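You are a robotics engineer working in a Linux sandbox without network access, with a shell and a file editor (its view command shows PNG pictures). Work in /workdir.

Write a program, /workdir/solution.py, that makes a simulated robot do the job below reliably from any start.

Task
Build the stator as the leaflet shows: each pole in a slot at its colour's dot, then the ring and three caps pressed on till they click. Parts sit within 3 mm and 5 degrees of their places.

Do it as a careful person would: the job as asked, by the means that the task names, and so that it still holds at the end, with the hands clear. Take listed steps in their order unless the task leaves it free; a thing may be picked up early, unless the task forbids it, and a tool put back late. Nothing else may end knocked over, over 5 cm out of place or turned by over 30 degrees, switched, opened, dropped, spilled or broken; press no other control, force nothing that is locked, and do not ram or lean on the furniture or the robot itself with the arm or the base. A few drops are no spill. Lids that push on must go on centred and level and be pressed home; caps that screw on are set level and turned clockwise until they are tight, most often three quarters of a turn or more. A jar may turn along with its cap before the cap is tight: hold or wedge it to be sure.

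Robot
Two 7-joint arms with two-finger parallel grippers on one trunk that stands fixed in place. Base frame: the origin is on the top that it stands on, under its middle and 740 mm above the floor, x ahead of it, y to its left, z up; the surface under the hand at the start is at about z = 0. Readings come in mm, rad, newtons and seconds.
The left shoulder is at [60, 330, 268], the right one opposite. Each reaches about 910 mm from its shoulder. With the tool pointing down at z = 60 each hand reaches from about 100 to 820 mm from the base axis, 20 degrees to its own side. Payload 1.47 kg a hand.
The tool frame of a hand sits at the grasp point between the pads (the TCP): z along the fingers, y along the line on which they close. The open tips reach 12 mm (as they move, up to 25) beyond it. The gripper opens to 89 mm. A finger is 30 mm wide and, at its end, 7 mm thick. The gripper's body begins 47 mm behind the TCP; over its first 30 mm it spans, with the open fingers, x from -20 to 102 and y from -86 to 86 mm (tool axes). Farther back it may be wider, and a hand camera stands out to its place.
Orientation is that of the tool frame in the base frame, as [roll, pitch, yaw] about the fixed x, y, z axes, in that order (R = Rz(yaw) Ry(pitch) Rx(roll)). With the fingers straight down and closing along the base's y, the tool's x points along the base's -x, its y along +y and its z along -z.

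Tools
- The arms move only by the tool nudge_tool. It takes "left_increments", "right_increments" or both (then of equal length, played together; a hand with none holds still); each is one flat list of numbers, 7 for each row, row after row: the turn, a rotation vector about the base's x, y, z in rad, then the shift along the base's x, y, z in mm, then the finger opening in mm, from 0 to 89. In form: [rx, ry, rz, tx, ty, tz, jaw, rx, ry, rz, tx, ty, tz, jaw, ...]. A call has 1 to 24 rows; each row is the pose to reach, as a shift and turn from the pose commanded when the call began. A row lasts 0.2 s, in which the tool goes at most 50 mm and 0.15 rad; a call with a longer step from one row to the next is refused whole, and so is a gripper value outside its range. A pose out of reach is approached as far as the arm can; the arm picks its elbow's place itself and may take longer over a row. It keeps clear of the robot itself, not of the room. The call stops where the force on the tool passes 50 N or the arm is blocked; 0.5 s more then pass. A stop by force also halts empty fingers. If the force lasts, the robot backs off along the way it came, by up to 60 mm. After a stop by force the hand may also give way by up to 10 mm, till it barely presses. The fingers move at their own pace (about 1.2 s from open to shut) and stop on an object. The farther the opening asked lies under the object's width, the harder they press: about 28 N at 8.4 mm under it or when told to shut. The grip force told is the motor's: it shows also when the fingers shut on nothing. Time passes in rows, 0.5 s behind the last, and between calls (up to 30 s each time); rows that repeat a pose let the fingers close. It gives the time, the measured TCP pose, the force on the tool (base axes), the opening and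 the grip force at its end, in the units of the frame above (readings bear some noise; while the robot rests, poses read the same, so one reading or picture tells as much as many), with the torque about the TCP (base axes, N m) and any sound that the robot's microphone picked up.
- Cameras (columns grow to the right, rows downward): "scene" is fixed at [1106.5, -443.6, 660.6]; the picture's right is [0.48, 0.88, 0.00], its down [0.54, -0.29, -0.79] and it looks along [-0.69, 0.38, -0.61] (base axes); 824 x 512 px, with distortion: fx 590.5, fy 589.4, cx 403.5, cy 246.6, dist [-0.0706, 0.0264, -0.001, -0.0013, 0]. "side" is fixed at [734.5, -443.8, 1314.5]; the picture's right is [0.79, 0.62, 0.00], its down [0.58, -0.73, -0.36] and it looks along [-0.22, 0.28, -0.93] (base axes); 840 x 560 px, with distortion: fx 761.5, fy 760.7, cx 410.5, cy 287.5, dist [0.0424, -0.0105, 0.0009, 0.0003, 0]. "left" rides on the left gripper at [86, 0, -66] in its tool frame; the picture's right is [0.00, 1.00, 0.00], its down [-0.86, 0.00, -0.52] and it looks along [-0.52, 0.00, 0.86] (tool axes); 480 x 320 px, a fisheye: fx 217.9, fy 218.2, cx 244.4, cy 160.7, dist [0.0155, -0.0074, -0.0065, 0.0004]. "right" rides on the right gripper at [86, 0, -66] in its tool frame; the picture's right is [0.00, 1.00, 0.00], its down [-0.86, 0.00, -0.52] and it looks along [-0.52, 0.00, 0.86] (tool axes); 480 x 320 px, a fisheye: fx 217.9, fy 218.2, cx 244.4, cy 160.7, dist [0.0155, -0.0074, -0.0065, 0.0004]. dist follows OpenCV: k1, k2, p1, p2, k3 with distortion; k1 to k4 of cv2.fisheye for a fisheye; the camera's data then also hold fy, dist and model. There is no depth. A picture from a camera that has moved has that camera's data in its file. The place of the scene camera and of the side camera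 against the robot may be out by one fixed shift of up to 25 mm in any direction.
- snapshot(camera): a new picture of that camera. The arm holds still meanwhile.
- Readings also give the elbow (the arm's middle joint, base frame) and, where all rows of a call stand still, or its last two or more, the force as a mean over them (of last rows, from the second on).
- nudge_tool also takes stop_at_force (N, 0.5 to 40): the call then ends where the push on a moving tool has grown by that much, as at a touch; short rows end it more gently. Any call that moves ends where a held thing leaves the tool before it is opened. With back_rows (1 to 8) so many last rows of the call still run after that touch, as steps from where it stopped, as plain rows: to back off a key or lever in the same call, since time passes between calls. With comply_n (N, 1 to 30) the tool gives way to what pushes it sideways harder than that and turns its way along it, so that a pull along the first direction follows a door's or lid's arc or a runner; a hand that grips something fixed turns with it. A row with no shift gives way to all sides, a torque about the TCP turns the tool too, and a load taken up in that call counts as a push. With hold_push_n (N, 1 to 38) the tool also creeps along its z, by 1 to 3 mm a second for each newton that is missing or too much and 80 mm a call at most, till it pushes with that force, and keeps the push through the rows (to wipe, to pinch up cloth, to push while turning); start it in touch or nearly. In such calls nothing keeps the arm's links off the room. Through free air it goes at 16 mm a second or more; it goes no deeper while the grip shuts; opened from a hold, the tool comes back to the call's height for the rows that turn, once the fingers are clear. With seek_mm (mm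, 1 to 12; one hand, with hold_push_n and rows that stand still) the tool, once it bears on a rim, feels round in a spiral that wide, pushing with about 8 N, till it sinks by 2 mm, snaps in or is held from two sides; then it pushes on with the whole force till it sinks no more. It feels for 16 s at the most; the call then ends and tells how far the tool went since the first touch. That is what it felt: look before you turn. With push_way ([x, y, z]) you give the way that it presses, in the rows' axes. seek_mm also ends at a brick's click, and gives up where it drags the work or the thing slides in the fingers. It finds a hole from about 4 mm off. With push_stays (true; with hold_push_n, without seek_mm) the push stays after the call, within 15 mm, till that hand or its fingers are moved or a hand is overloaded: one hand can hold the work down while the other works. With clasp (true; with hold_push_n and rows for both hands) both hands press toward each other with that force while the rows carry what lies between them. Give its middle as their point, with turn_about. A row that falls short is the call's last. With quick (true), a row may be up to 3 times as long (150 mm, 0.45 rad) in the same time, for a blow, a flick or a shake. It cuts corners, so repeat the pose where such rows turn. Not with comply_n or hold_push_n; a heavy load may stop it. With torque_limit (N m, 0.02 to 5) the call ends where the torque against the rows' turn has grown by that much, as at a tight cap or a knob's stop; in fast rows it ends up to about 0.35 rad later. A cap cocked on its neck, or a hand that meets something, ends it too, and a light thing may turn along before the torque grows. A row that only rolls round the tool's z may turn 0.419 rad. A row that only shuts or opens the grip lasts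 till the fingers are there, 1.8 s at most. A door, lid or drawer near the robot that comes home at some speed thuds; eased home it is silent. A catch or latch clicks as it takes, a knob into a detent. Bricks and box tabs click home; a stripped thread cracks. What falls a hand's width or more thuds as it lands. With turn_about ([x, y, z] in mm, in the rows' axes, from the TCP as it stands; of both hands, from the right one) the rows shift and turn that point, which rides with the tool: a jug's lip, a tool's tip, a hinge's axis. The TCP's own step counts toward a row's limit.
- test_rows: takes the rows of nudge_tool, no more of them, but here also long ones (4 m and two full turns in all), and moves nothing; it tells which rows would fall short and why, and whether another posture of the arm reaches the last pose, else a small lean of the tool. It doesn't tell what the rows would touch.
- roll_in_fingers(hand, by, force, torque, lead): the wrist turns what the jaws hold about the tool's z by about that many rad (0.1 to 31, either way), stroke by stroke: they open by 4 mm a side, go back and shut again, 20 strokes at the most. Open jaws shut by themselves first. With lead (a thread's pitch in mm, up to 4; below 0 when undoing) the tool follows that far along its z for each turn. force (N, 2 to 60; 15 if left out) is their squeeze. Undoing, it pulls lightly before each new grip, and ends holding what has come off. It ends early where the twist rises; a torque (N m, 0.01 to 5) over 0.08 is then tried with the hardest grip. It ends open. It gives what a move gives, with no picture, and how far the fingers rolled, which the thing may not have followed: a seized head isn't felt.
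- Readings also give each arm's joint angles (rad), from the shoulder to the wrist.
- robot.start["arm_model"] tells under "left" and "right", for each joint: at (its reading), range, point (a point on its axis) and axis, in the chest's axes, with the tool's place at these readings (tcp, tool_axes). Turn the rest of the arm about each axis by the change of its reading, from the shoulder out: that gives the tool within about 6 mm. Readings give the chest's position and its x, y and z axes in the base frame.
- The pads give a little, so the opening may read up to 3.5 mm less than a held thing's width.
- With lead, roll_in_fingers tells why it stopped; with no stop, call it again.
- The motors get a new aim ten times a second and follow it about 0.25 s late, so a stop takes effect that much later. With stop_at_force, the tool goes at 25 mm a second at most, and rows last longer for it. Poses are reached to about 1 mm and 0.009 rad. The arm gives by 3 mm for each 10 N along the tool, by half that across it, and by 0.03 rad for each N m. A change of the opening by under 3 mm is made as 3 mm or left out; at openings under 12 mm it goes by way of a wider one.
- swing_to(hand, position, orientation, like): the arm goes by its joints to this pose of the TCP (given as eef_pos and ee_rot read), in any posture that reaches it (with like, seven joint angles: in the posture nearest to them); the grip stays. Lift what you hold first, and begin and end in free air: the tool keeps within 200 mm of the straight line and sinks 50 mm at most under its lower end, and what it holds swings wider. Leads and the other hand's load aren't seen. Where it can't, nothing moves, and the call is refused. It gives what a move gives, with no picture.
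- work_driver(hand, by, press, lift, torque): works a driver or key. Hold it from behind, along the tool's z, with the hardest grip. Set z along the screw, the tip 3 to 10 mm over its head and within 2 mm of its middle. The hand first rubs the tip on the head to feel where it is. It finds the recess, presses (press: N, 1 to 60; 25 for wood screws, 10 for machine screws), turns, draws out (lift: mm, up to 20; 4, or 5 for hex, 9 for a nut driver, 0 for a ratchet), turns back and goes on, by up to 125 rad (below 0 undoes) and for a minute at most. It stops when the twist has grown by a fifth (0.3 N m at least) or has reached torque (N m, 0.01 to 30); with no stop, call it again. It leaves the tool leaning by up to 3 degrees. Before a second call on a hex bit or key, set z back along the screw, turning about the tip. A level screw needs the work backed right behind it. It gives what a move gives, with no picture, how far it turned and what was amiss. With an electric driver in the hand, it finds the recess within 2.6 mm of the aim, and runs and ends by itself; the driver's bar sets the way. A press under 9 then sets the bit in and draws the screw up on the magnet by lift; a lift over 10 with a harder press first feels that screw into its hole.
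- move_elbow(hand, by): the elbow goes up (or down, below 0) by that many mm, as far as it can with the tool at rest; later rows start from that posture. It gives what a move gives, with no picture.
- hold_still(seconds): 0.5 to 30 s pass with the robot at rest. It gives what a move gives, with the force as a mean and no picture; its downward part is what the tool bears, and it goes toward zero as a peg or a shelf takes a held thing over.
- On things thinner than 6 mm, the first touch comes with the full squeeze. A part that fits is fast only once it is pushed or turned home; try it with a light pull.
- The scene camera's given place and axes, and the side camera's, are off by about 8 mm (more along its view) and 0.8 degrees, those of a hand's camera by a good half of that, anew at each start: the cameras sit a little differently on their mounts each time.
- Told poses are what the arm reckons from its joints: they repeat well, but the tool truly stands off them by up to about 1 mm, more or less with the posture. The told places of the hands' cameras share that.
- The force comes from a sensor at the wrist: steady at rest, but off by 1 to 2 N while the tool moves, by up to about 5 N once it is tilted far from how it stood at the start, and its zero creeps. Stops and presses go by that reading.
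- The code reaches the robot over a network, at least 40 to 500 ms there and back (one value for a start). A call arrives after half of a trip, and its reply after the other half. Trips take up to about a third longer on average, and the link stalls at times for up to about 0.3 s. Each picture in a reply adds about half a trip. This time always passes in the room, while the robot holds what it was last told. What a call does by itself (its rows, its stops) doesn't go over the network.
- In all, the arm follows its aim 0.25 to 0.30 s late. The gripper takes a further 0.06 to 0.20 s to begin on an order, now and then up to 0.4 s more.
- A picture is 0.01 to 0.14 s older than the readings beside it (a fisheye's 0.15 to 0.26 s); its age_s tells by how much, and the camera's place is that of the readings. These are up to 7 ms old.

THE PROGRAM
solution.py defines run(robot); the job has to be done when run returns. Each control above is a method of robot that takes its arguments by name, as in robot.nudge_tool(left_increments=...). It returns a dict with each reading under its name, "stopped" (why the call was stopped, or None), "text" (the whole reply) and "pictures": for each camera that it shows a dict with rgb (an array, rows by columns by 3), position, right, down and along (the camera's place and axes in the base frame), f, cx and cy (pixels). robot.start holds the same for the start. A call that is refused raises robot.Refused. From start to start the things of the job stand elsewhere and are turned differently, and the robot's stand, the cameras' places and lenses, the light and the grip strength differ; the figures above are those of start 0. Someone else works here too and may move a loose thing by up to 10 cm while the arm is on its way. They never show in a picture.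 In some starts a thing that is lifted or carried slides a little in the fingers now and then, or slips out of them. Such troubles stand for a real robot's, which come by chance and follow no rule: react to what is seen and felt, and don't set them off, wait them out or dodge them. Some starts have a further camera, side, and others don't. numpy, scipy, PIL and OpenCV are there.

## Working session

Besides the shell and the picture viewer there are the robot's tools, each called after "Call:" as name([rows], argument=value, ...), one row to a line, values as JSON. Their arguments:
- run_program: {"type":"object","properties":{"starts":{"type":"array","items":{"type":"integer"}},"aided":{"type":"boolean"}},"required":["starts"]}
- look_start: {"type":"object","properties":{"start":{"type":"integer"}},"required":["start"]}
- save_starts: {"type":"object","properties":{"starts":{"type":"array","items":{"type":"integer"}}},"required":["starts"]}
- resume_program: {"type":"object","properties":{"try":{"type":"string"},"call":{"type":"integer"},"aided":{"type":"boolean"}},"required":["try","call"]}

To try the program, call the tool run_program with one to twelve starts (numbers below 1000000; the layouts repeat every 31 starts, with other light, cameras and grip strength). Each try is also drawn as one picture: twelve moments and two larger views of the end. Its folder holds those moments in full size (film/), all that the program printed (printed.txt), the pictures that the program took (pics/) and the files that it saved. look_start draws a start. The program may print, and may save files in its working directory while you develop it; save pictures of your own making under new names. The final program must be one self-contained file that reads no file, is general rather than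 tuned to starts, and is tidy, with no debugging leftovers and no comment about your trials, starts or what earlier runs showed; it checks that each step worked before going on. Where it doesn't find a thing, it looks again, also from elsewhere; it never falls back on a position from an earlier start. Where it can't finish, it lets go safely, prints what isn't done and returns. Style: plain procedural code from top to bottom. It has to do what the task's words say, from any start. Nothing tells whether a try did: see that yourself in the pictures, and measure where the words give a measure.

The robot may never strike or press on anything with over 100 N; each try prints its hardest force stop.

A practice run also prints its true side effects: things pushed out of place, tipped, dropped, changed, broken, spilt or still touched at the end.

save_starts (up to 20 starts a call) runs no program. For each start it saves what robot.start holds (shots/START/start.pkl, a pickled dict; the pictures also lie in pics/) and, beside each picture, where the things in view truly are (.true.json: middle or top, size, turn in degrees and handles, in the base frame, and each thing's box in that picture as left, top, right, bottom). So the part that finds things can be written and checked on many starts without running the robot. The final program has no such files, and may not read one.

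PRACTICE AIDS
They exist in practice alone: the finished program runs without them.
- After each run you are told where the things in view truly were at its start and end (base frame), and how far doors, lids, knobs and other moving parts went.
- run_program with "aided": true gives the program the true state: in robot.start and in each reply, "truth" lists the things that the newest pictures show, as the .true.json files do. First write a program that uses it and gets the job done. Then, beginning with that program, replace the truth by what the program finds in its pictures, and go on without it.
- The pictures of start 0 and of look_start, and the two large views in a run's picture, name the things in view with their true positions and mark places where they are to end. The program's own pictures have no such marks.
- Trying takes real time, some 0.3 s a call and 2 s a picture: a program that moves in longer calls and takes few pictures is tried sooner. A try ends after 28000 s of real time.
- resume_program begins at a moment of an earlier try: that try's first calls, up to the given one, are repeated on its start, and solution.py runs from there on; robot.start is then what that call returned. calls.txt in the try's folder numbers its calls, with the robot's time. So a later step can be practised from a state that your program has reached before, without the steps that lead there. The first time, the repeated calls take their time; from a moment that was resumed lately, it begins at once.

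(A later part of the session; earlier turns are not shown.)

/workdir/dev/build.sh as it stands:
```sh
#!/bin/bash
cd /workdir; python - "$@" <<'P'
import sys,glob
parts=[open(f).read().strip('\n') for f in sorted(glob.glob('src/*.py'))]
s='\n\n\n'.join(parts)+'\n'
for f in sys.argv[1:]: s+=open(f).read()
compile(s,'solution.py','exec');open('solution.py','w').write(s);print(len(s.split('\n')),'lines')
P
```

Call:
run_program(starts=[1021,1022,1023,1024,1025,1026,1027,1028,1029,1030,1031,1032])

```text
start 1021: the program ran to its end; ended at 1177 s after 718 calls; force stops 0; side effects: none; picture: runs/037_start1021/film.png
truly, at the start (base frame, mm): stator carrier middle [236.0, 177.0, 32.0], turned 99.0 degrees; red stator pole middle [247.0, 345.0, 19.0], turned 170.0 degrees; yellow stator pole middle [464.0, 87.0, 19.0], turned -156.0 degrees; blue stator pole middle [236.0, 440.0, 19.0], turned -179.0 degrees; red stator pole middle [383.0, 68.0, 19.0], turned -12.0 degrees; yellow stator pole middle [387.0, 297.0, 19.0], turned -174.0 degrees; blue stator pole middle [227.0, -7.0, 19.0], turned -88.0 degrees; red stator pole middle [183.0, 378.0, 19.0], turned -13.0 degrees; yellow stator pole middle [336.0, 370.0, 19.0], turned 164.0 degrees; blue stator pole middle [488.0, 3.0, 19.0], turned -22.0 degrees; connection ring middle [427.0, 493.0, 14.0], turned 28.0 degrees; masking cap middle [412.0, -11.0, 9.0], turned -164.0 degrees; masking cap middle [346.0, -84.0, 9.0], turned -29.0 degrees; masking cap middle [328.0, -119.0, 9.0], turned -77.0 degrees; stator leaflet middle [615.0, 273.0, 133.0], turned -90.0 degrees
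truly, at the end (base frame, mm): stator carrier middle [236.0, 180.0, 32.0], turned 101.0 degrees; red stator pole middle [222.0, 141.0, 31.0], turned -110.0 degrees; yellow stator pole middle [195.0, 187.0, 31.0], turned 171.0 degrees; blue stator pole middle [272.0, 160.0, 31.0], turned -29.0 degrees; red stator pole middle [277.0, 187.0, 31.0], turned 10.0 degrees; yellow stator pole middle [262.0, 212.0, 31.0], turned 50.0 degrees; blue stator pole middle [200.0, 159.0, 31.0], turned -149.0 degrees; red stator pole middle [208.0, 212.0, 31.0], turned 130.0 degrees; yellow stator pole middle [250.0, 141.0, 31.0], turned -70.0 degrees; blue stator pole middle [235.0, 222.0, 31.0], turned 91.0 degrees; connection ring middle [236.0, 180.0, 57.0], turned 101.0 degrees; masking cap middle [217.0, 176.0, 70.0], turned -160.0 degrees; masking cap middle [248.0, 165.0, 70.0], turned 8.0 degrees; masking cap middle [242.0, 198.0, 70.0], turned 82.0 degrees; stator leaflet middle [615.0, 273.0, 133.0], turned -90.0 degrees
red pole: the part is not as it was seen; trying again.
The stator is built.

start 1022: the program ran to its end; ended at 1776 s after 1056 calls; force stops 1, the hardest at 50 N; side effects: none; picture: runs/037_start1022/film.png
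truly, at the start (base frame, mm): stator carrier middle [376.0, -209.0, 32.0], turned 44.0 degrees; red stator pole middle [177.0, -271.0, 19.0], turned -131.0 degrees; yellow stator pole middle [513.0, -450.0, 19.0], turned -161.0 degrees; blue stator pole middle [221.0, -117.0, 19.0], turned 122.0 degrees; red stator pole middle [447.0, -102.0, 19.0], turned -97.0 degrees; yellow stator pole middle [347.0, 6.0, 19.0], turned 159.0 degrees; blue stator pole middle [502.0, -273.0, 19.0], turned 175.0 degrees; red stator pole middle [176.0, 8.0, 19.0], turned -125.0 degrees; yellow stator pole middle [431.0, -25.0, 19.0], turned 3.0 degrees; blue stator pole middle [527.0, -172.0, 19.0], turned -15.0 degrees; connection ring middle [238.0, 89.0, 14.0], turned 6.0 degrees; masking cap middle [673.0, -336.0, 9.0], turned -60.0 degrees; masking cap middle [771.0, -341.0, 9.0], turned 34.0 degrees; masking cap middle [612.0, -364.0, 9.0], turned -168.0 degrees; stator leaflet middle [563.0, 54.0, 133.0], turned -42.0 degrees
truly, at the end (base frame, mm): stator carrier middle [382.0, -207.0, 32.0], turned 47.0 degrees; red stator pole middle [341.0, -219.0, 31.0], turned -163.0 degrees; yellow stator pole middle [424.0, -209.0, 31.0], turned -3.0 degrees; blue stator pole middle [344.0, -191.0, 31.0], turned 156.0 degrees; red stator pole middle [412.0, -236.0, 31.0], turned -44.0 degrees; yellow stator pole middle [359.0, -242.0, 31.0], turned -123.0 degrees; blue stator pole middle [387.0, -248.0, 31.0], turned -83.0 degrees; red stator pole middle [392.0, -167.0, 31.0], turned 77.0 degrees; yellow stator pole middle [363.0, -169.0, 31.0], turned 117.0 degrees; blue stator pole middle [415.0, -182.0, 31.0], turned 37.0 degrees; connection ring middle [382.0, -207.0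, 57.0], turned 46.0 degrees; masking cap middle [368.0, -194.0, 70.0], turned -98.0 degrees; masking cap middle [377.0, -225.0, 70.0], turned -152.0 degrees; masking cap middle [400.0, -202.0, 70.0], turned -154.0 degrees; stator leaflet middle [563.0, 54.0, 133.0], turned -42.0 degrees
yellow pole: the fingers shut on nothing; trying again.
blue pole: the right arm has taken another posture than was asked; trying again.
blue pole: the right arm has taken another posture than was asked; trying again.
blue pole: the right arm has taken another posture than was asked; trying again.
No look from there: the right arm cannot swing there (it found no way there; nothing moved).
No look from there: there is no free way for the right arm.
No look from there: there is no free way for the right arm.
blue pole: no hand can take the part where it lies; trying again.
blue pole: no hand can take the part where it lies; trying again.
blue pole: no hand can take the part where it lies; trying again.
No look from there: the right arm cannot swing there (it found no way there; nothing moved).
No look from there: the right arm has taken another posture than was asked.
No look from there: the right arm has taken another posture than was asked.
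No look from there: there is no free way for the right arm.
No look from there: there is no free way for the right arm.
No look from there: there is no free way for the right arm.
blue pole: the fingers shut on nothing; trying again.
blue pole: the right arm has taken another posture than was asked; trying again.
The stator is built.

start 1023: the program ran to its end; ended at 1033 s after 580 calls; force stops 0; side effects: none; picture: runs/037_start1023/film.png
truly, at the start (base frame, mm): stator carrier middle [472.0, 46.0, 32.0], turned -179.0 degrees; red stator pole middle [437.0, -137.0, 19.0], turned 58.0 degrees; yellow stator pole middle [658.0, -23.0, 19.0], turned -155.0 degrees; blue stator pole middle [322.0, -108.0, 19.0], turned -86.0 degrees; red stator pole middle [609.0, -94.0, 19.0], turned -106.0 degrees; yellow stator pole middle [231.0, 10.0, 19.0], turned 66.0 degrees; blue stator pole middle [526.0, -151.0, 19.0], turned -168.0 degrees; red stator pole middle [158.0, -120.0, 19.0], turned -99.0 degrees; yellow stator pole middle [434.0, -69.0, 19.0], turned -98.0 degrees; blue stator pole middle [589.0, 66.0, 19.0], turned 73.0 degrees; connection ring middle [173.0, 105.0, 14.0], turned 111.0 degrees; masking cap middle [712.0, -17.0, 9.0], turned -56.0 degrees; masking cap middle [828.0, -49.0, 9.0], turned 131.0 degrees; masking cap middle [635.0, 148.0, 9.0], turned 7.0 degrees; stator leaflet middle [439.0, 328.0, 133.0], turned -4.0 degrees
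truly, at the end (base frame, mm): stator carrier middle [473.0, 48.0, 32.0], turned -179.0 degrees; red stator pole middle [472.0, 90.0, 31.0], turned 90.0 degrees; yellow stator pole middle [514.0, 56.0, 31.0], turned 11.0 degrees; blue stator pole middle [488.0, 9.0, 31.0], turned -70.0 degrees; red stator pole middle [437.0, 27.0, 31.0], turned -149.0 degrees; yellow stator pole middle [446.0, 80.0, 31.0], turned 129.0 degrees; blue stator pole middle [432.0, 54.0, 31.0], turned 171.0 degrees; red stator pole middle [510.0, 27.0, 31.0], turned -29.0 degrees; yellow stator pole middle [459.0, 9.0, 31.0], turned -110.0 degrees; blue stator pole middle [499.0, 80.0, 31.0], turned 51.0 degrees; connection ring middle [473.0, 48.0, 57.0], turned -179.0 degrees; masking cap middle [489.0, 58.0, 70.0], turned -8.0 degrees; masking cap middle [473.0, 29.0, 70.0], turned -3.0 degrees; masking cap middle [456.0, 57.0, 70.0], turned -69.0 degrees; stator leaflet middle [439.0, 328.0, 133.0], turned -4.0 degrees
The stator is built.

start 1024: the program ran to its end; ended at 1230 s after 641 calls; force stops 0; side effects: none; picture: runs/037_start1024/film.png
truly, at the start (base frame, mm): stator carrier middle [546.0, -11.0, 32.0], turned -84.0 degrees; red stator pole middle [373.0, -154.0, 19.0], turned 117.0 degrees; yellow stator pole middle [747.0, -131.0, 19.0], turned -166.0 degrees; blue stator pole middle [254.0, -56.0, 19.0], turned 105.0 degrees; red stator pole middle [541.0, -147.0, 19.0], turned 34.0 degrees; yellow stator pole middle [492.0, 115.0, 19.0], turned -121.0 degrees; blue stator pole middle [675.0, -111.0, 19.0], turned -176.0 degrees; red stator pole middle [160.0, -109.0, 19.0], turned -91.0 degrees; yellow stator pole middle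 [416.0, 10.0, 19.0], turned -123.0 degrees; blue stator pole middle [683.0, 17.0, 19.0], turned -118.0 degrees; connection ring middle [302.0, 147.0, 14.0], turned 65.0 degrees; masking cap middle [756.0, -6.0, 9.0], turned 61.0 degrees; masking cap middle [852.0, 49.0, 9.0], turned -80.0 degrees; masking cap middle [800.0, 121.0, 9.0], turned 19.0 degrees; stator leaflet middle [583.0, 295.0, 133.0], turned -8.0 degrees
truly, at the end (base frame, mm): stator carrier middle [545.0, -10.0, 32.0], turned -84.0 degrees; red stator pole middle [562.0, 28.0, 31.0], turned 66.0 degrees; yellow stator pole middle [586.0, -20.0, 31.0], turned -14.0 degrees; blue stator pole middle [583.0, 8.0, 31.0], turned 25.0 degrees; red stator pole middle [504.0, -13.0, 31.0], turned -175.0 degrees; yellow stator pole middle [534.0, 30.0, 31.0], turned 107.0 degrees; blue stator pole middle [542.0, -51.0, 31.0], turned -93.0 degrees; red stator pole middle [570.0, -44.0, 31.0], turned -54.0 degrees; yellow stator pole middle [516.0, -39.0, 31.0], turned -134.0 degrees; blue stator pole middle [511.0, 13.0, 31.0], turned 146.0 degrees; connection ring middle [545.0, -10.0, 57.0], turned -84.0 degrees; masking cap middle [534.0, 6.0, 70.0], turned 73.0 degrees; masking cap middle [537.0, -27.0, 70.0], turned -33.0 degrees; masking cap middle [564.0, -8.0, 70.0], turned 60.0 degrees; stator leaflet middle [583.0, 295.0, 133.0], turned -8.0 degrees
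The stator is built.

start 1025: the program ran to its end; ended at 1173 s after 661 calls; force stops 0; side effects: none; picture: runs/037_start1025/film.png
truly, at the start (base frame, mm): stator carrier middle [265.0, 300.0, 32.0], turned -118.0 degrees; red stator pole middle [217.0, 457.0, 19.0], turned -159.0 degrees; yellow stator pole middle [422.0, 93.0, 19.0], turned -164.0 degrees; blue stator pole middle [194.0, 524.0, 19.0], turned 42.0 degrees; red stator pole middle [411.0, 245.0, 19.0], turned 26.0 degrees; yellow stator pole middle [495.0, 279.0, 19.0], turned 177.0 degrees; blue stator pole middle [271.0, 102.0, 19.0], turned 103.0 degrees; red stator pole middle [305.0, 599.0, 19.0], turned -116.0 degrees; yellow stator pole middle [473.0, 337.0, 19.0], turned -167.0 degrees; blue stator pole middle [476.0, 212.0, 19.0], turned -97.0 degrees; connection ring middle [420.0, 449.0, 14.0], turned -116.0 degrees; masking cap middle [373.0, 131.0, 9.0], turned -78.0 degrees; masking cap middle [328.0, -51.0, 9.0], turned -161.0 degrees; masking cap middle [413.0, 29.0, 9.0], turned 27.0 degrees; stator leaflet middle [646.0, 347.0, 133.0], turned -86.0 degrees; blue stator bench bin middle [705.0, -120.0, 50.0], turned -88.0 degrees
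truly, at the end (base frame, mm): stator carrier middle [262.0, 302.0, 32.0], turned -118.0 degrees; red stator pole middle [298.0, 325.0, 31.0], turned 32.0 degrees; yellow stator pole middle [221.0, 294.0, 31.0], turned -167.0 degrees; blue stator pole middle [247.0, 341.0, 31.0], turned 112.0 degrees; red stator pole middle [264.0, 261.0, 31.0], turned -88.0 degrees; yellow stator pole middle [275.0, 342.0, 31.0], turned 73.0 degrees; blue stator pole middle [303.0, 297.0, 31.0], turned -6.0 degrees; red stator pole middle [225.0, 322.0, 31.0], turned 152.0 degrees; yellow stator pole middle [291.0, 271.0, 31.0], turned -47.0 degrees; blue stator pole middle [236.0, 270.0, 31.0], turned -128.0 degrees; connection ring middle [262.0, 302.0, 57.0], turned -118.0 degrees; masking cap middle [279.0, 293.0, 70.0], turned -152.0 degrees; masking cap middle [261.0, 321.0, 70.0], turned -112.0 degrees; masking cap middle [246.0, 292.0, 70.0], turned 10.0 degrees
The stator is built.

start 1026: the program ran to its end; ended at 1523 s after 701 calls; force stops 0; side effects: none; picture: runs/037_start1026/film.png
truly, at the start (base frame, mm): stator carrier middle [366.0, 205.0, 32.0], turned 64.0 degrees; red stator pole middle [172.0, 430.0, 19.0], turned -16.0 degrees; yellow stator pole middle [152.0, 88.0, 19.0], turned 25.0 degrees; blue stator pole middle [262.0, 358.0, 19.0], turned -118.0 degrees; red stator pole middle [228.0, 259.0, 19.0], turned 81.0 degrees; yellow stator pole middle [353.0, 444.0, 19.0], turned -109.0 degrees; blue stator pole middle [117.0, 229.0, 19.0], turned -46.0 degrees; red stator pole middle [409.0, 633.0, 19.0], turned -87.0 degrees; yellow stator pole middle [372.0, 351.0, 19.0], turned -77.0 degrees; blue stator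 pole middle [304.0, 56.0, 19.0], turned 172.0 degrees; connection ring middle [487.0, 539.0, 14.0], turned -91.0 degrees; masking cap middle [255.0, -45.0, 9.0], turned -58.0 degrees; masking cap middle [331.0, -119.0, 9.0], turned 46.0 degrees; masking cap middle [378.0, 38.0, 9.0], turned 23.0 degrees; stator leaflet middle [626.0, 223.0, 133.0], turned -83.0 degrees; blue stator bench bin middle [655.0, -170.0, 50.0], turned -88.0 degrees
truly, at the end (base frame, mm): stator carrier middle [365.0, 202.0, 32.0], turned 64.0 degrees; red stator pole middle [403.0, 184.0, 31.0], turned -25.0 degrees; yellow stator pole middle [336.0, 232.0, 31.0], turned 134.0 degrees; blue stator pole middle [382.0, 165.0, 31.0], turned -65.0 degrees; red stator pole middle [330.0, 179.0, 31.0], turned -146.0 degrees; yellow stator pole middle [353.0, 162.0, 31.0], turned -106.0 degrees; blue stator pole middle [389.0, 236.0, 31.0], turned 54.0 degrees; red stator pole middle [362.0, 245.0, 31.0], turned 94.0 degrees; yellow stator pole middle [406.0, 213.0, 31.0], turned 15.0 degrees; blue stator pole middle [323.0, 207.0, 31.0], turned 174.0 degrees; connection ring middle [365.0, 202.0, 57.0], turned 64.0 degrees; masking cap middle [380.0, 213.0, 70.0], turned 69.0 degrees; masking cap middle [366.0, 183.0, 70.0], turned -176.0 degrees; masking cap middle [348.0, 211.0, 70.0], turned -50.0 degrees; stator leaflet middle [626.0, 223.0, 133.0], turned -83.0 degrees; yellow stator bench bin middle [655.0, -335.0, 50.0], turned -93.0 degrees
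red pole: stopped in row 5 (left hand): the held thing left the tool; the commanded pose is now the measured one; trying again.
red pole: the part is not as it was seen; trying again.
ring: stopped (left hand): the held thing left the tool; the commanded pose is now the measured one; trying again.
The stator is built.

start 1027: the program ran to its end; ended at 1156 s after 579 calls; force stops 0; side effects: none; picture: runs/037_start1027/film.png
truly, at the start (base frame, mm): stator carrier middle [383.0, -168.0, 32.0], turned -43.0 degrees; red stator pole middle [207.0, -200.0, 19.0], turned -72.0 degrees; yellow stator pole middle [476.0, -419.0, 19.0], turned -117.0 degrees; blue stator pole middle [149.0, -138.0, 19.0], turned 126.0 degrees; red stator pole middle [545.0, -222.0, 19.0], turned -106.0 degrees; yellow stator pole middle [347.0, 26.0, 19.0], turned 20.0 degrees; blue stator pole middle [433.0, -310.0, 19.0], turned 2.0 degrees; red stator pole middle [108.0, -30.0, 19.0], turned 127.0 degrees; yellow stator pole middle [258.0, -52.0, 19.0], turned -98.0 degrees; blue stator pole middle [497.0, -267.0, 19.0], turned -127.0 degrees; connection ring middle [207.0, 45.0, 14.0], turned -151.0 degrees; masking cap middle [565.0, -370.0, 9.0], turned -65.0 degrees; masking cap middle [679.0, -331.0, 9.0], turned 79.0 degrees; masking cap middle [579.0, -466.0, 9.0], turned -122.0 degrees; stator leaflet middle [585.0, 55.0, 133.0], turned -43.0 degrees
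truly, at the end (base frame, mm): stator carrier middle [384.0, -167.0, 32.0], turned -43.0 degrees; red stator pole middle [356.0, -198.0, 31.0], turned -133.0 degrees; yellow stator pole middle [421.0, -149.0, 31.0], turned 27.0 degrees; blue stator pole middle [343.0, -173.0, 31.0], turned -172.0 degrees; red stator pole middle [425.0, -177.0, 31.0], turned -12.0 degrees; yellow stator pole middle [382.0, -209.0, 31.0], turned -93.0 degrees; blue stator pole middle [400.0, -129.0, 31.0], turned 67.0 degrees; red stator pole middle [372.0, -128.0, 31.0], turned 107.0 degrees; yellow stator pole middle [349.0, -145.0, 31.0], turned 147.0 degrees; blue stator pole middle [409.0, -201.0, 31.0], turned -53.0 degrees; connection ring middle [384.0, -167.0, 57.0], turned -43.0 degrees; masking cap middle [397.0, -154.0, 70.0], turned -102.0 degrees; masking cap middle [365.0, -163.0, 70.0], turned 67.0 degrees; masking cap middle [389.0, -186.0, 70.0], turned 39.0 degrees; stator leaflet middle [585.0, 55.0, 133.0], turned -43.0 degrees
blue pole: the left arm cannot swing there (it found no way there; nothing moved); trying again.
blue pole: the fingers shut on nothing; trying again.
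The stator is built.

start 1028: the program ran to its end; ended at 1650 s after 1022 calls; force stops 0; side effects: none; picture: runs/037_start1028/film.png
truly, at the start (base frame, mm): stator carrier middle [281.0, 307.0, 32.0], turned -88.0 degrees; red stator pole middle [146.0, 428.0, 19.0], turned -160.0 degrees; yellow stator pole middle [344.0, 91.0, 19.0], turned 132.0 degrees; blue stator pole middle [333.0, 510.0, 19.0], turned -28.0 degrees; red stator pole middle [455.0, 295.0, 19.0], turned -173.0 degrees; yellow stator pole middle [490.0, 382.0, 19.0], turned 61.0 degrees; blue stator pole middle [290.0, 160.0, 19.0], turned 67.0 degrees; red stator pole middle [196.0, 504.0, 19.0], turned 133.0 degrees; yellow stator pole middle [406.0, 423.0, 19.0], turned -177.0 degrees; blue stator pole middle [385.0, 178.0, 19.0], turned -28.0 degrees; connection ring middle [460.0, 549.0, 14.0], turned 132.0 degrees; masking cap middle [247.0, 72.0, 9.0], turned 17.0 degrees; masking cap middle [420.0, -79.0, 9.0], turned 81.0 degrees; masking cap middle [436.0, 116.0, 9.0], turned -63.0 degrees; blue stator bench bin middle [705.0, -120.0, 50.0], turned -88.0 degrees; stator leaflet middle [643.0, 398.0, 133.0], turned -90.0 degrees
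truly, at the end (base frame, mm): stator carrier middle [272.0, 305.0, 32.0], turned -91.0 degrees; red stator pole middle [231.0, 307.0, 31.0], turned 176.0 degrees; yellow stator pole middle [239.0, 279.0, 31.0], turned -144.0 degrees; blue stator pole middle [312.0, 319.0, 31.0], turned 18.0 degrees; red stator pole middle [292.0, 268.0, 31.0], turned -60.0 degrees; yellow stator pole middle [267.0, 346.0, 31.0], turned 97.0 degrees; blue stator pole middle [264.0, 264.0, 31.0], turned -99.0 degrees; red stator pole middle [294.0, 341.0, 31.0], turned 59.0 degrees; yellow stator pole middle [312.0, 290.0, 31.0], turned -21.0 degrees; blue stator pole middle [241.0, 333.0, 31.0], turned 139.0 degrees; connection ring middle [272.0, 305.0, 57.0], turned -91.0 degrees; masking cap middle [291.0, 305.0, 70.0], turned -122.0 degrees; masking cap middle [263.0, 322.0, 70.0], turned -115.0 degrees; masking cap middle [262.0, 289.0, 70.0], turned -9.0 degrees; stator leaflet middle [650.0, 399.0, 133.0], turned -88.0 degrees
blue pole: stopped (left hand): the held thing left the tool; the commanded pose is now the measured one; trying again.
blue pole: stopped in row 7 (left hand): the held thing left the tool; the commanded pose is now the measured one; trying again.
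blue pole: stopped in row 6 (left hand): the held thing left the tool; the commanded pose is now the measured one; trying again.
A pole may not sit quite straight.
cap: the part is not as it was seen; trying again.
The stator is built.

start 1029: the program ran to its end; ended at 1457 s after 807 calls; force stops 0; side effects: none; picture: runs/037_start1029/film.png
truly, at the start (base frame, mm): stator carrier middle [215.0, -39.0, 32.0], turned 71.0 degrees; red stator pole middle [60.0, 70.0, 19.0], turned -171.0 degrees; yellow stator pole middle [212.0, -251.0, 19.0], turned -84.0 degrees; blue stator pole middle [87.0, 153.0, 19.0], turned 116.0 degrees; red stator pole middle [149.0, -259.0, 19.0], turned -46.0 degrees; yellow stator pole middle [188.0, 217.0, 19.0], turned -106.0 degrees; blue stator pole middle [28.0, -135.0, 19.0], turned -56.0 degrees; red stator pole middle [312.0, 308.0, 19.0], turned 169.0 degrees; yellow stator pole middle [158.0, 138.0, 19.0], turned 172.0 degrees; blue stator pole middle [263.0, -176.0, 19.0], turned -92.0 degrees; connection ring middle [299.0, 191.0, 14.0], turned -71.0 degrees; masking cap middle [281.0, -345.0, 9.0], turned -11.0 degrees; masking cap middle [196.0, -340.0, 9.0], turned -127.0 degrees; masking cap middle [297.0, -231.0, 9.0], turned -151.0 degrees; stator leaflet middle [517.0, 89.0, 133.0], turned -79.0 degrees; blue stator bench bin middle [555.0, -420.0, 50.0], turned -88.0 degrees
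truly, at the end (base frame, mm): stator carrier middle [215.0, -39.0, 32.0], turned 71.0 degrees; red stator pole middle [208.0, 3.0, 31.0], turned 100.0 degrees; yellow stator pole middle [209.0, -80.0, 31.0], turned -100.0 degrees; blue stator pole middle [174.0, -39.0, 31.0], turned -179.0 degrees; red stator pole middle [256.0, -53.0, 31.0], turned -19.0 degrees; yellow stator pole middle [184.0, -12.0, 31.0], turned 141.0 degrees; blue stator pole middle [236.0, -3.0, 31.0], turned 61.0 degrees; red stator pole middle [184.0, -66.0, 31.0], turned -138.0 degrees; yellow stator pole middle [255.0, -24.0, 31.0], turned 20.0 degrees; blue stator pole middle [236.0, -75.0, 31.0], turned -60.0 degrees; connection ring middle [215.0, -39.0, 57.0], turned 71.0 degrees; masking cap middle [230.0, -26.0, 70.0], turned -60.0 degrees; masking cap middle [219.0, -57.0, 70.0], turned 60.0 degrees; masking cap middle [197.0, -33.0, 70.0], turned 143.0 degrees; blue stator bench bin middle [555.0, -420.0, 50.0], turned -88.0 degrees; yellow stator bench bin middle [555.0, -585.0, 50.0], turned -93.0 degrees
red pole: stopped (left hand): the held thing left the tool; the commanded pose is now the measured one; trying again.
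yellow pole: stopped (right hand): the held thing left the tool; the commanded pose is now the measured one; trying again.
ring: stopped in row 8 (right hand): the held thing left the tool; the commanded pose is now the measured one; trying again.
The stator is built.

start 1030: the program ran to its end; ended at 1637 s after 884 calls; force stops 0; side effects: none; picture: runs/037_start1030/film.png
truly, at the start (base frame, mm): stator carrier middle [559.0, -16.0, 32.0], turned -2.0 degrees; red stator pole middle [529.0, -211.0, 19.0], turned -61.0 degrees; yellow stator pole middle [777.0, -68.0, 19.0], turned -95.0 degrees; blue stator pole middle [415.0, -111.0, 19.0], turned 25.0 degrees; red stator pole middle [545.0, -137.0, 19.0], turned -141.0 degrees; yellow stator pole middle [432.0, 70.0, 19.0], turned 42.0 degrees; blue stator pole middle [715.0, -116.0, 19.0], turned -64.0 degrees; red stator pole middle [243.0, -92.0, 19.0], turned -162.0 degrees; yellow stator pole middle [407.0, -24.0, 19.0], turned -57.0 degrees; blue stator pole middle [678.0, 66.0, 19.0], turned -106.0 degrees; connection ring middle [291.0, 171.0, 14.0], turned -43.0 degrees; masking cap middle [740.0, 88.0, 9.0], turned 76.0 degrees; masking cap middle [790.0, -20.0, 9.0], turned -36.0 degrees; masking cap middle [820.0, 91.0, 9.0], turned 76.0 degrees; stator leaflet middle [602.0, 311.0, 133.0], turned -17.0 degrees
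truly, at the end (base frame, mm): stator carrier middle [559.0, -15.0, 32.0], turned -2.0 degrees; red stator pole middle [596.0, 4.0, 31.0], turned 28.0 degrees; yellow stator pole middle [517.0, -21.0, 31.0], turned -171.0 degrees; blue stator pole middle [531.0, -46.0, 31.0], turned -132.0 degrees; red stator pole middle [557.0, -58.0, 31.0], turned -92.0 degrees; yellow stator pole middle [575.0, 23.0, 31.0], turned 68.0 degrees; blue stator pole middle [600.0, -23.0, 31.0], turned -11.0 degrees; red stator pole middle [523.0, 7.0, 31.0], turned 149.0 degrees; yellow stator pole middle [585.0, -49.0, 31.0], turned -52.0 degrees; blue stator pole middle [546.0, 24.0, 31.0], turned 109.0 degrees; connection ring middle [559.0, -15.0, 57.0], turned -3.0 degrees; masking cap middle [560.0, 4.0, 70.0], turned 159.0 degrees; masking cap middle [542.0, -24.0, 70.0], turned -18.0 degrees; masking cap middle [575.0, -26.0, 70.0], turned -70.0 degrees; stator leaflet middle [602.0, 311.0, 133.0], turned -17.0 degrees
yellow pole: stopped in row 4 (right hand): the held thing left the tool; the commanded pose is now the measured one; trying again.
cap: stopped in row 3 (left hand): the held thing left the tool; the commanded pose is now the measured one; trying again.
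cap: stopped in row 4 (left hand): the held thing left the tool; the commanded pose is now the measured one; trying again.
The stator is built.

start 1031: the program ran to its end; ended at 1141 s after 706 calls; force stops 0; side effects: none; picture: runs/037_start1031/film.png
truly, at the start (base frame, mm): stator carrier middle [454.0, 45.0, 32.0], turned 120.0 degrees; red stator pole middle [395.0, -206.0, 19.0], turned -151.0 degrees; yellow stator pole middle [693.0, -118.0, 19.0], turned 41.0 degrees; blue stator pole middle [214.0, -22.0, 19.0], turned -56.0 degrees; red stator pole middle [609.0, 14.0, 19.0], turned -75.0 degrees; yellow stator pole middle [286.0, 142.0, 19.0], turned 69.0 degrees; blue stator pole middle [509.0, -101.0, 19.0], turned -29.0 degrees; red stator pole middle [98.0, -6.0, 19.0], turned -180.0 degrees; yellow stator pole middle [299.0, 77.0, 19.0], turned 6.0 degrees; blue stator pole middle [603.0, 122.0, 19.0], turned -91.0 degrees; connection ring middle [150.0, 134.0, 14.0], turned -160.0 degrees; masking cap middle [674.0, 34.0, 9.0], turned -121.0 degrees; masking cap middle [809.0, 95.0, 9.0], turned 74.0 degrees; masking cap middle [734.0, -7.0, 9.0], turned -8.0 degrees; stator leaflet middle [472.0, 321.0, 133.0], turned -7.0 degrees
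truly, at the end (base frame, mm): stator carrier middle [455.0, 45.0, 32.0], turned 120.0 degrees; red stator pole middle [418.0, 65.0, 31.0], turned 151.0 degrees; yellow stator pole middle [413.0, 38.0, 31.0], turned -170.0 degrees; blue stator pole middle [440.0, 84.0, 31.0], turned 111.0 degrees; red stator pole middle [455.0, 3.0, 31.0], turned -89.0 degrees; yellow stator pole middle [469.0, 85.0, 31.0], turned 71.0 degrees; blue stator pole middle [495.0, 38.0, 31.0], turned -10.0 degrees; red stator pole middle [491.0, 66.0, 31.0], turned 30.0 degrees; yellow stator pole middle [481.0, 13.0, 31.0], turned -50.0 degrees; blue stator pole middle [428.0, 12.0, 31.0], turned -128.0 degrees; connection ring middle [455.0, 45.0, 57.0], turned 121.0 degrees; masking cap middle [471.0, 36.0, 70.0], turned -147.0 degrees; masking cap middle [454.0, 64.0, 70.0], turned 83.0 degrees; masking cap middle [438.0, 35.0, 70.0], turned -118.0 degrees; stator leaflet middle [472.0, 321.0, 133.0], turned -7.0 degrees
yellow pole: stopped in row 4 (right hand): the held thing left the tool; the commanded pose is now the measured one; trying again.
No second look: no hand gets a view of the place.
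cap: the part is not as it was seen; trying again.
The stator is built.

start 1032: the program ran to its end; ended at 1143 s after 676 calls; force stops 0; side effects: none; picture: runs/037_start1032/film.png
truly, at the start (base frame, mm): stator carrier middle [415.0, -120.0, 32.0], turned 92.0 degrees; red stator pole middle [284.0, -83.0, 19.0], turned -40.0 degrees; yellow stator pole middle [692.0, -58.0, 19.0], turned 177.0 degrees; blue stator pole middle [207.0, -99.0, 19.0], turned -62.0 degrees; red stator pole middle [585.0, 23.0, 19.0], turned -129.0 degrees; yellow stator pole middle [343.0, 138.0, 19.0], turned -142.0 degrees; blue stator pole middle [559.0, -59.0, 19.0], turned 153.0 degrees; red stator pole middle [303.0, 60.0, 19.0], turned -61.0 degrees; yellow stator pole middle [427.0, 71.0, 19.0], turned -95.0 degrees; blue stator pole middle [718.0, 71.0, 19.0], turned -140.0 degrees; connection ring middle [160.0, 29.0, 14.0], turned -107.0 degrees; masking cap middle [626.0, 143.0, 9.0], turned 31.0 degrees; masking cap middle [770.0, 74.0, 9.0], turned -86.0 degrees; masking cap middle [613.0, 105.0, 9.0], turned -54.0 degrees; stator leaflet middle [526.0, 323.0, 133.0], turned -10.0 degrees
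truly, at the end (base frame, mm): stator carrier middle [417.0, -120.0, 32.0], turned 92.0 degrees; red stator pole middle [459.0, -119.0, 31.0], turned 0.0 degrees; yellow stator pole middle [425.0, -161.0, 31.0], turned -77.0 degrees; blue stator pole middle [423.0, -80.0, 31.0], turned 82.0 degrees; red stator pole middle [395.0, -85.0, 31.0], turned 121.0 degrees; yellow stator pole middle [377.0, -108.0, 31.0], turned 162.0 degrees; blue stator pole middle [378.0, -135.0, 31.0], turned -159.0 degrees; red stator pole middle [397.0, -157.0, 31.0], turned -117.0 degrees; yellow stator pole middle [448.0, -93.0, 31.0], turned 42.0 degrees; blue stator pole middle [449.0, -147.0, 31.0], turned -40.0 degrees; connection ring middle [417.0, -120.0, 57.0], turned 92.0 degrees; masking cap middle [427.0, -136.0, 70.0], turned 67.0 degrees; masking cap middle [425.0, -104.0, 70.0], turned -42.0 degrees; masking cap middle [398.0, -121.0, 70.0], turned 41.0 degrees; stator leaflet middle [526.0, 323.0, 133.0], turned -10.0 degrees
red pole: stopped in row 7 (left hand): the held thing left the tool; the commanded pose is now the measured one; trying again.
ring: stopped in row 7 (right hand): the held thing left the tool; the commanded pose is now the measured one; trying again.
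cap: stopped (left hand): the held thing left the tool; the commanded pose is now the measured one; trying again.
The stator is built.
```

View /workdir/runs/037_start1022/film.png

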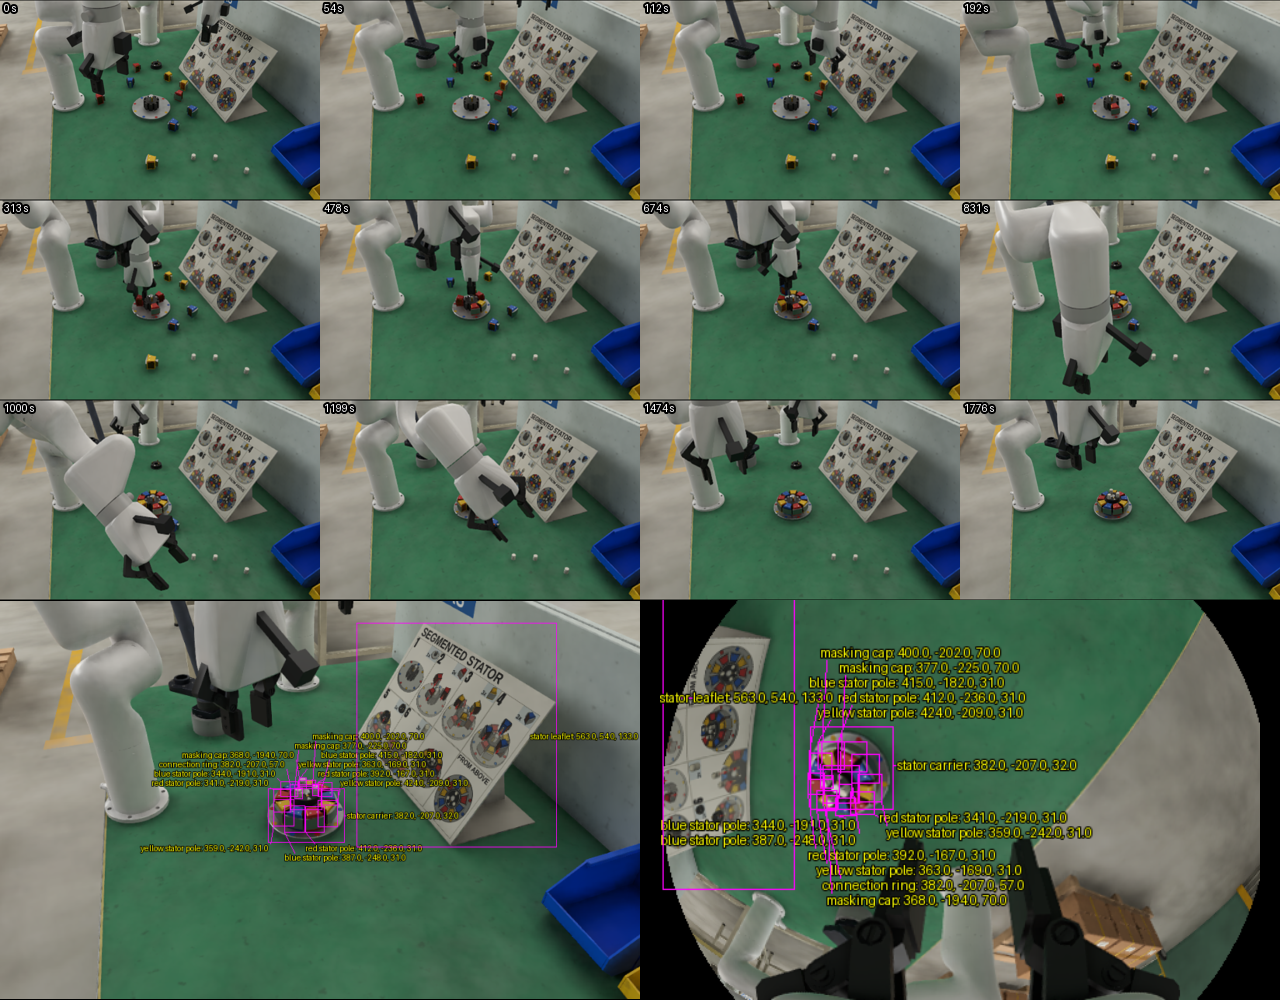

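View /workdir/runs/037_start1028/film.png

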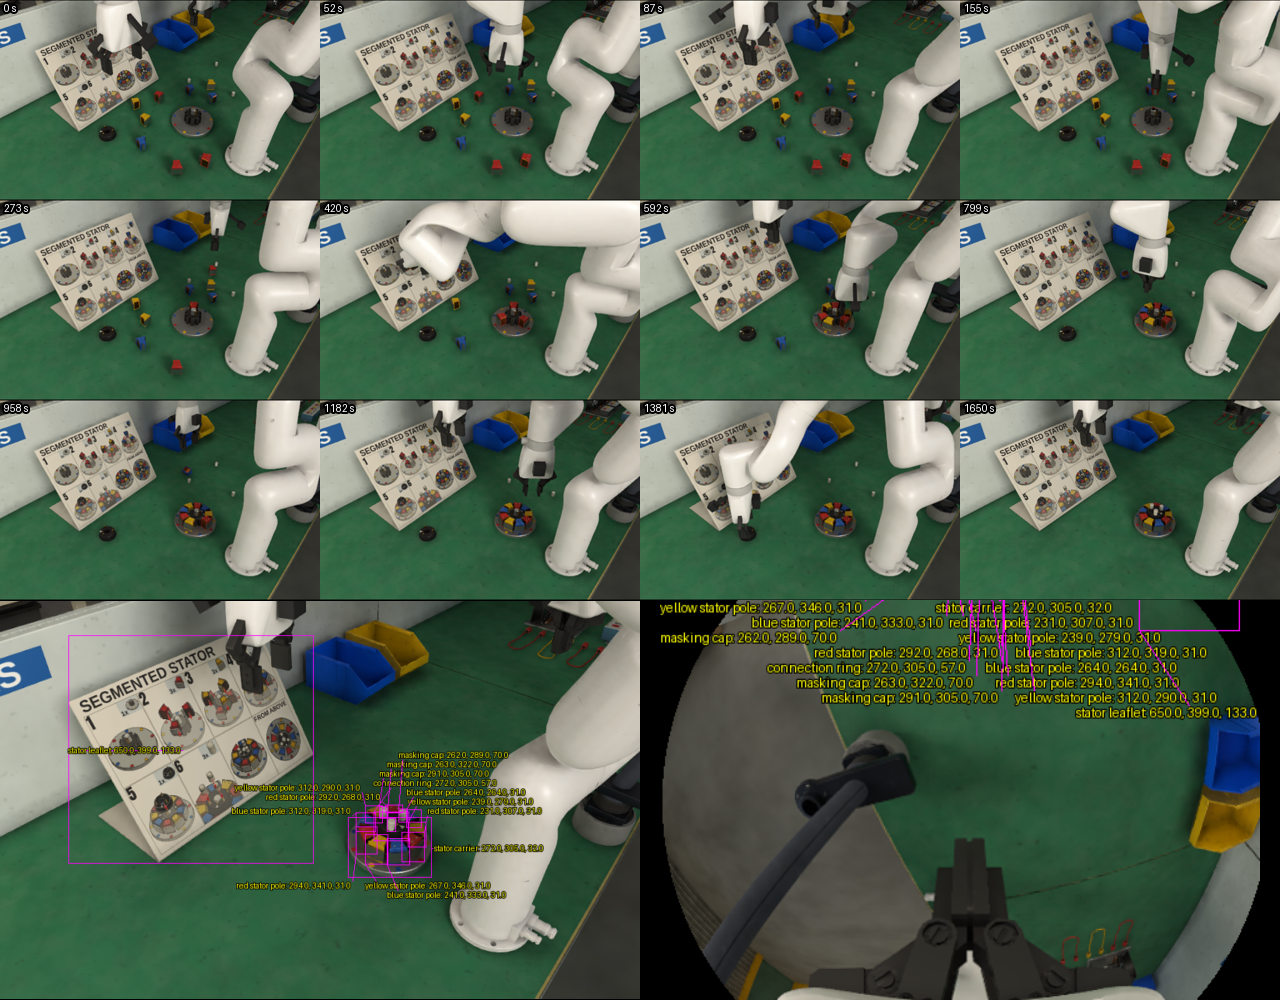

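```bash
cd /workdir && cp -r src dev/src_037; grep -v -E "^[0-9]+ [0-9.]+ s (nudge_tool|swing_to|hold_still|snapshot)$" runs/037_start1022/calls.txt | head -30; cat src/30_arm.py src/40_room.py; cat dev/resume.sh dev/_resume.py
```

```text
# ---------------------------------------------------------------- the arms

SHOULDER = {"left": np.array([60.0, 330.0, 268.0]), "right": np.array([60.0, -330.0, 268.0])}
JOINT_SIGN = {"left": np.array([-1, 1, -1, 1, -1, 1, -1]), "right": np.ones(7)}
JOINT_LOW = np.array([-3.054, -2.024, -3.054, -0.052, -3.054, -1.658, -3.054])
JOINT_HIGH = np.array([3.054, 2.059, 3.054, 3.159, 3.054, 3.106, 3.054])
UPPER_ARM = np.array([52.5, 0.0, 293.0])
FOREARM = np.array([-77.5, 0.0, 342.5])
WRIST_TO_TCP = np.array([-76.0, 0.0, 246.8])
HALF_TURN = np.diag([-1.0, -1.0, 1.0])


def link_frames(hand, q):
    """Origin and axes of each link from the upper arm out; the last are the tool's."""
    q = np.moveaxis(q * JOINT_SIGN[hand], -1, 0)
    r2 = rot_z(q[0]) @ rot_y(q[1])
    r3 = r2 @ rot_z(q[2])
    r4 = r3 @ rot_y(q[3])
    r5 = r4 @ rot_z(q[4])
    r6 = r5 @ rot_y(q[5])
    elbow = SHOULDER[hand] + r3 @ UPPER_ARM
    wrist = elbow + r4 @ FOREARM
    return [(SHOULDER[hand] + 0 * elbow, r2), (elbow, r3), (elbow, r4), (wrist, r5), (wrist, r6),
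            (wrist + r6 @ WRIST_TO_TCP, r6 @ rot_z(q[6]) @ HALF_TURN)]


def postures(hand, p, R):
    """Joint angles that put the tool at p with axes R, for a fine row of angles of the last joint."""
    q7 = np.linspace(-3, 3, 241)
    r6 = R @ HALF_TURN @ rot_z(-q7)
    span = p - r6 @ WRIST_TO_TCP - SHOULDER[hand]
    bend = (norm(span) ** 2 - UPPER_ARM @ UPPER_ARM - FOREARM @ FOREARM) / (2 * norm(UPPER_ARM) * norm(FOREARM))
    q4 = np.arctan2(*UPPER_ARM[::2]) - np.arctan2(*FOREARM[::2]) + np.arccos(np.clip(bend, -1, 1))
    span4, span6 = rot_y(-q4) @ UPPER_ARM + FOREARM, np.einsum("nij,ni->nj", r6, span)
    sine = -span6[:, 1] / span4[:, 0]
    real = (abs(bend) < 1) & (abs(sine) < 1)
    found = []
    for q5 in (np.arcsin(np.clip(sine, -1, 1)), np.pi - np.arcsin(np.clip(sine, -1, 1))):
        q6 = np.arctan2(span4[:, 0] * np.cos(q5), span4[:, 2]) - np.arctan2(span6[:, 0], span6[:, 2])
        r3 = r6 @ rot_y(-q6) @ rot_z(-q5) @ rot_y(-q4)
        for s in (1, -1):
            q = np.stack([np.arctan2(s * r3[:, 1, 2], s * r3[:, 0, 2]), s * np.arccos(np.clip(r3[:, 2, 2], -1, 1)),
                          np.arctan2(s * r3[:, 2, 1], -s * r3[:, 2, 0]), q4, wrap(q5), wrap(q6), q7], 1)
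            q = q * JOINT_SIGN[hand]
            found.append(q[real & (q > JOINT_LOW).all(1) & (q < JOINT_HIGH).all(1)])
    return np.vstack(found)


# ---------------------------------------------------------------- the room

CELL = 5.0
GRID = np.stack(np.meshgrid(np.arange(-300, 1200, CELL), np.arange(-900, 1000, CELL), [0.0], indexing="ij"), -1)[:, :, 0]
LEAFLET_HALF_WIDTH, LEAFLET_HEIGHT, LEAFLET_DEPTH, LEAFLET_LEAN = 213.0, 268.0, 195.0, 0.56
LEAFLET_SLOPE = np.array([LEAFLET_LEAN, 0, 1]) / np.hypot(1, LEAFLET_LEAN)
BIN_HEIGHT = 110.0
WORKPLACE = 680.0  # what lies farther than this from the carrier belongs to other jobs


def on_grid(values, points):
    index = np.round((points[..., :2] - GRID[0, 0, :2]) / CELL).astype(int)
    return values[np.clip(index[..., 0], 0, len(GRID) - 1), np.clip(index[..., 1], 0, GRID.shape[1] - 1)]


def disc(radius):
    return cv2.getStructuringElement(cv2.MORPH_ELLIPSE, (2 * int(radius) + 1,) * 2)


def near_robot(points, reach=70):
    """Whether the points lie close to the foot of an arm or of the mast."""
    return np.min([norm((points - foot)[..., :2]) for foot in (np.zeros(3), *SHOULDER.values())], 0) < reach


def to_leaflet(points):
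    """Distance of the points from the leaflet and its prop."""
    back, along, z = np.moveaxis((points - S.leaflet[0]) @ S.leaflet[1], -1, 0)
    before = (z * LEAFLET_LEAN - back) / np.hypot(1, LEAFLET_LEAN)
    outside = np.stack([np.maximum(before, back - LEAFLET_DEPTH), abs(along) - LEAFLET_HALF_WIDTH - 1], -1)
    return np.maximum(norm(np.maximum(outside, 0)), z - LEAFLET_HEIGHT)


def on_leaflet(cam, p):
    """Whether the camera sees the leaflet, with its drawings of parts, when it looks towards p."""
    return to_leaflet(np.linspace(cam.origin, p, 60)).min() <= 0


def mat_mask(rgb):
    """Pixels that show the green mat, lit or in shadow."""
    r, g, b = np.moveaxis(np.log(cv2.GaussianBlur(np.float32(rgb), (0, 0), 0.7) + 6), -1, 0)
    greenish = (g - r > 0.13) & (g - b > 0.06)
    if greenish.sum() < 100:
        return greenish
    return (g - r > 0.55 * np.median((g - r)[greenish])) & (g - b > 0.4 * np.median((g - b)[greenish]))


def fit_leaflet(cams):
    """Moves the leaflet's outline onto the edge between paper and mat in the pictures."""
    # Points of the outline, each with its directions onto the paper and onto the mat.
    edge, inwards, outwards = np.moveaxis(np.array(
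        [((0, along, 0), LEAFLET_SLOPE, (-1, 0, 0)) for along in np.linspace(-200, 200, 17)]
        + [(up * LEAFLET_SLOPE + (0, side * LEAFLET_HALF_WIDTH, 0), (0, -side, 0), (0, side, 0))
           for up in range(15, 160, 25) for side in (-1, 1)]), 1, 0)
    layers = [cv2.GaussianBlur(np.float32(np.dstack([mat, ~mat & (cam.rgb.max(2) > 50)])), (0, 0), 0.7)
              for cam in cams for mat in [mat_mask(cam.rgb)]]
    shifts = np.stack(np.meshgrid(*[np.arange(-2, 3)] * 3), -1).reshape(-1, 3)
    for step in (10, 10, 5, 2.5, 1.2):
        foot, axes = S.leaflet
        feet, turned = foot + step * shifts[:, :2] @ axes.T[:2], rot_z(step * shifts[:, 2] / 200) @ axes
        paper, mat = (feet[:, None] + np.vstack([edge + reach * step * way for reach in (0.5, 1, 2)]) @ np.swapaxes(turned, 1, 2)
                      for way in (inwards, outwards))
        best = np.argmax(sum((look_up(cam, layer, paper)[..., 1] * look_up(cam, layer, mat)[..., 0]).sum(1)
                             for cam, layer in zip(cams, layers)) - 1e-3 * norm(shifts))
        S.leaflet = (feet[best], turned[best])


def map_room(cams, workplace):
    """Finds the mat, the leaflet, the partition and the bins. A point seen against the mat is free."""
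    levels = (0, 50, 100, 150)
    free, paper, bright, seen = np.zeros((4, len(levels)) + GRID.shape[:2])
    for cam in cams:
        mat, high, low = mat_mask(cam.rgb), cam.rgb.max(2), cam.rgb.min(2)
        layers = np.float32(np.dstack([mat, low > np.median(cam.rgb[..., 1]) * 0.9,
                                       (high > 50) & (low < 0.35 * high) & ~mat, high > 50]))
        for i, z in enumerate(levels):
            found = look_up(cam, layers, GRID + z * UP)
            free[i] = np.maximum(free[i], found[..., 0])
            paper[i] += found[..., 1]
            bright[i] += found[..., 2]
            seen[i] += found[..., 3]
    paper, bright = paper / np.maximum(seen, 1), bright / np.maximum(seen, 1)
    pieces = cv2.connectedComponents(cv2.morphologyEx(np.uint8(free[0] > 0.5), cv2.MORPH_CLOSE, disc(2)))[1]
    mat = pieces == np.argmax(np.bincount(pieces[pieces > 0]))
    S.to_mat = cv2.distanceTransform(np.uint8(~mat), cv2.DIST_L2, 5) * CELL
    S.mat_depth = cv2.distanceTransform(np.uint8(mat), cv2.DIST_L2, 5) * CELL
    bins = cv2.morphologyEx(np.uint8((bright[0] > 0.5) & ~mat), cv2.MORPH_OPEN, disc(8))
    S.to_bins = np.minimum(cv2.distanceTransform(1 - bins, cv2.DIST_L2, 5), 1000) * CELL

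    # The leaflet: a leaning board of paper that faces the workplace, with free room before its foot and beside it.
    rim = GRID[(S.to_mat > 0) & (S.to_mat < 2 * CELL) & (norm(GRID - workplace) < 700)]
    best = -np.inf
    for yaw in np.radians(np.arange(0, 360, 3)):
        back, along = heading(yaw), heading(yaw + np.pi / 2)
        foot = rim[(rim - workplace) @ back > 0.5 * norm(rim - workplace)]
        across = np.linspace(-1, 1, 9)[:, None] * (LEAFLET_HALF_WIDTH - 12) * along
        beside = np.array([[-1], [1]]) * (LEAFLET_HALF_WIDTH + 10) * along
        score = on_grid(free[0], foot[:, None] + across - 10 * back).sum(1)
        for z, is_free, is_board in zip(levels, free, paper - free):
            board = foot[:, None] + (z * LEAFLET_LEAN + 10) * back
            score += (3 if z else 6) * on_grid(is_free, board + beside).sum(1) + on_grid(is_board, board + across).sum(1)
        if len(foot) and score.max() > best:
            best, S.leaflet = score.max(), (foot[np.argmax(score)], rot_z(yaw))
    fit_leaflet(cams)

    # The partition: the longest straight edge of the mat behind the leaflet.
    normals = heading(azimuth(S.leaflet[1][:, 0]) + np.radians(np.arange(-35, 35.1, 0.5)))
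    reach = GRID[mat] @ normals.T
    edge = np.percentile(reach, 99.8, axis=0)
    k = np.argmax((reach > edge - 15).sum(0))
    S.wall = (normals[k], edge[k])


#!/bin/bash
# usage: resume.sh RUN CALL [extra files]
cd /workdir; R=$1; N=$2; shift; shift
cat > dev/_resume.py <<P

def _run(robot):
    d, kind, left = pickle.loads(pickle.load(open('/workdir/runs/$R/states.pkl', 'rb'))[$N])
    vars(S).update(d); S.robot, S.reply = robot, robot.start
    S.failed = {h: [] for h in HANDS}; S.in_vain = []
    S.aim, S.settled = {h: tool_pose(h) for h in HANDS}, False
    S.jaw = {h: float(round(width(h))) if width(h) > 5 else 0.0 for h in HANDS}; S.stator_looks = ${LOOKS:-0}
    steps = [colour for colour in COLOURS for _ in range(3)] + ["ring"] + ["cap"] * 3
    places = {colour: list(np.flatnonzero(np.argmax(S.dot_colours, 1) == k)) for k, colour in enumerate(COLOURS)}
    places.update(ring=[0], cap=[0, 1, 2])
    for k, i in S.fitted: places[k].remove(i)
    try:
        for kind in steps[len(S.fitted):][:${LIMIT:-13}]:
            index = install(kind, places[kind]); places[kind].remove(index); S.fitted.append((kind, index))
    except Setback as e: print('Not done', e)
    withdraw()
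P
dev/build.sh dev/trace.py dev/_resume.py "$@"

def _run(robot):
    d, kind, left = pickle.loads(pickle.load(open('/workdir/runs/027_start12/states.pkl', 'rb'))[410])
    vars(S).update(d); S.robot, S.reply = robot, robot.start
    S.failed = {h: [] for h in HANDS}; S.in_vain = []
    S.aim, S.settled = {h: tool_pose(h) for h in HANDS}, False
    S.jaw = {h: float(round(width(h))) if width(h) > 5 else 0.0 for h in HANDS}; S.stator_looks = 3
    steps = [colour for colour in COLOURS for _ in range(3)] + ["ring"] + ["cap"] * 3
    places = {colour: list(np.flatnonzero(np.argmax(S.dot_colours, 1) == k)) for k, colour in enumerate(COLOURS)}
    places.update(ring=[0], cap=[0, 1, 2])
    for k, i in S.fitted: places[k].remove(i)
    try:
        for kind in steps[len(S.fitted):][:1]:
            index = install(kind, places[kind]); places[kind].remove(index); S.fitted.append((kind, index))
    except Setback as e: print('Not done', e)
    withdraw()
```

```bash
cd /workdir && dev/build.sh dev/trace.py
```

```text
2017 lines
```

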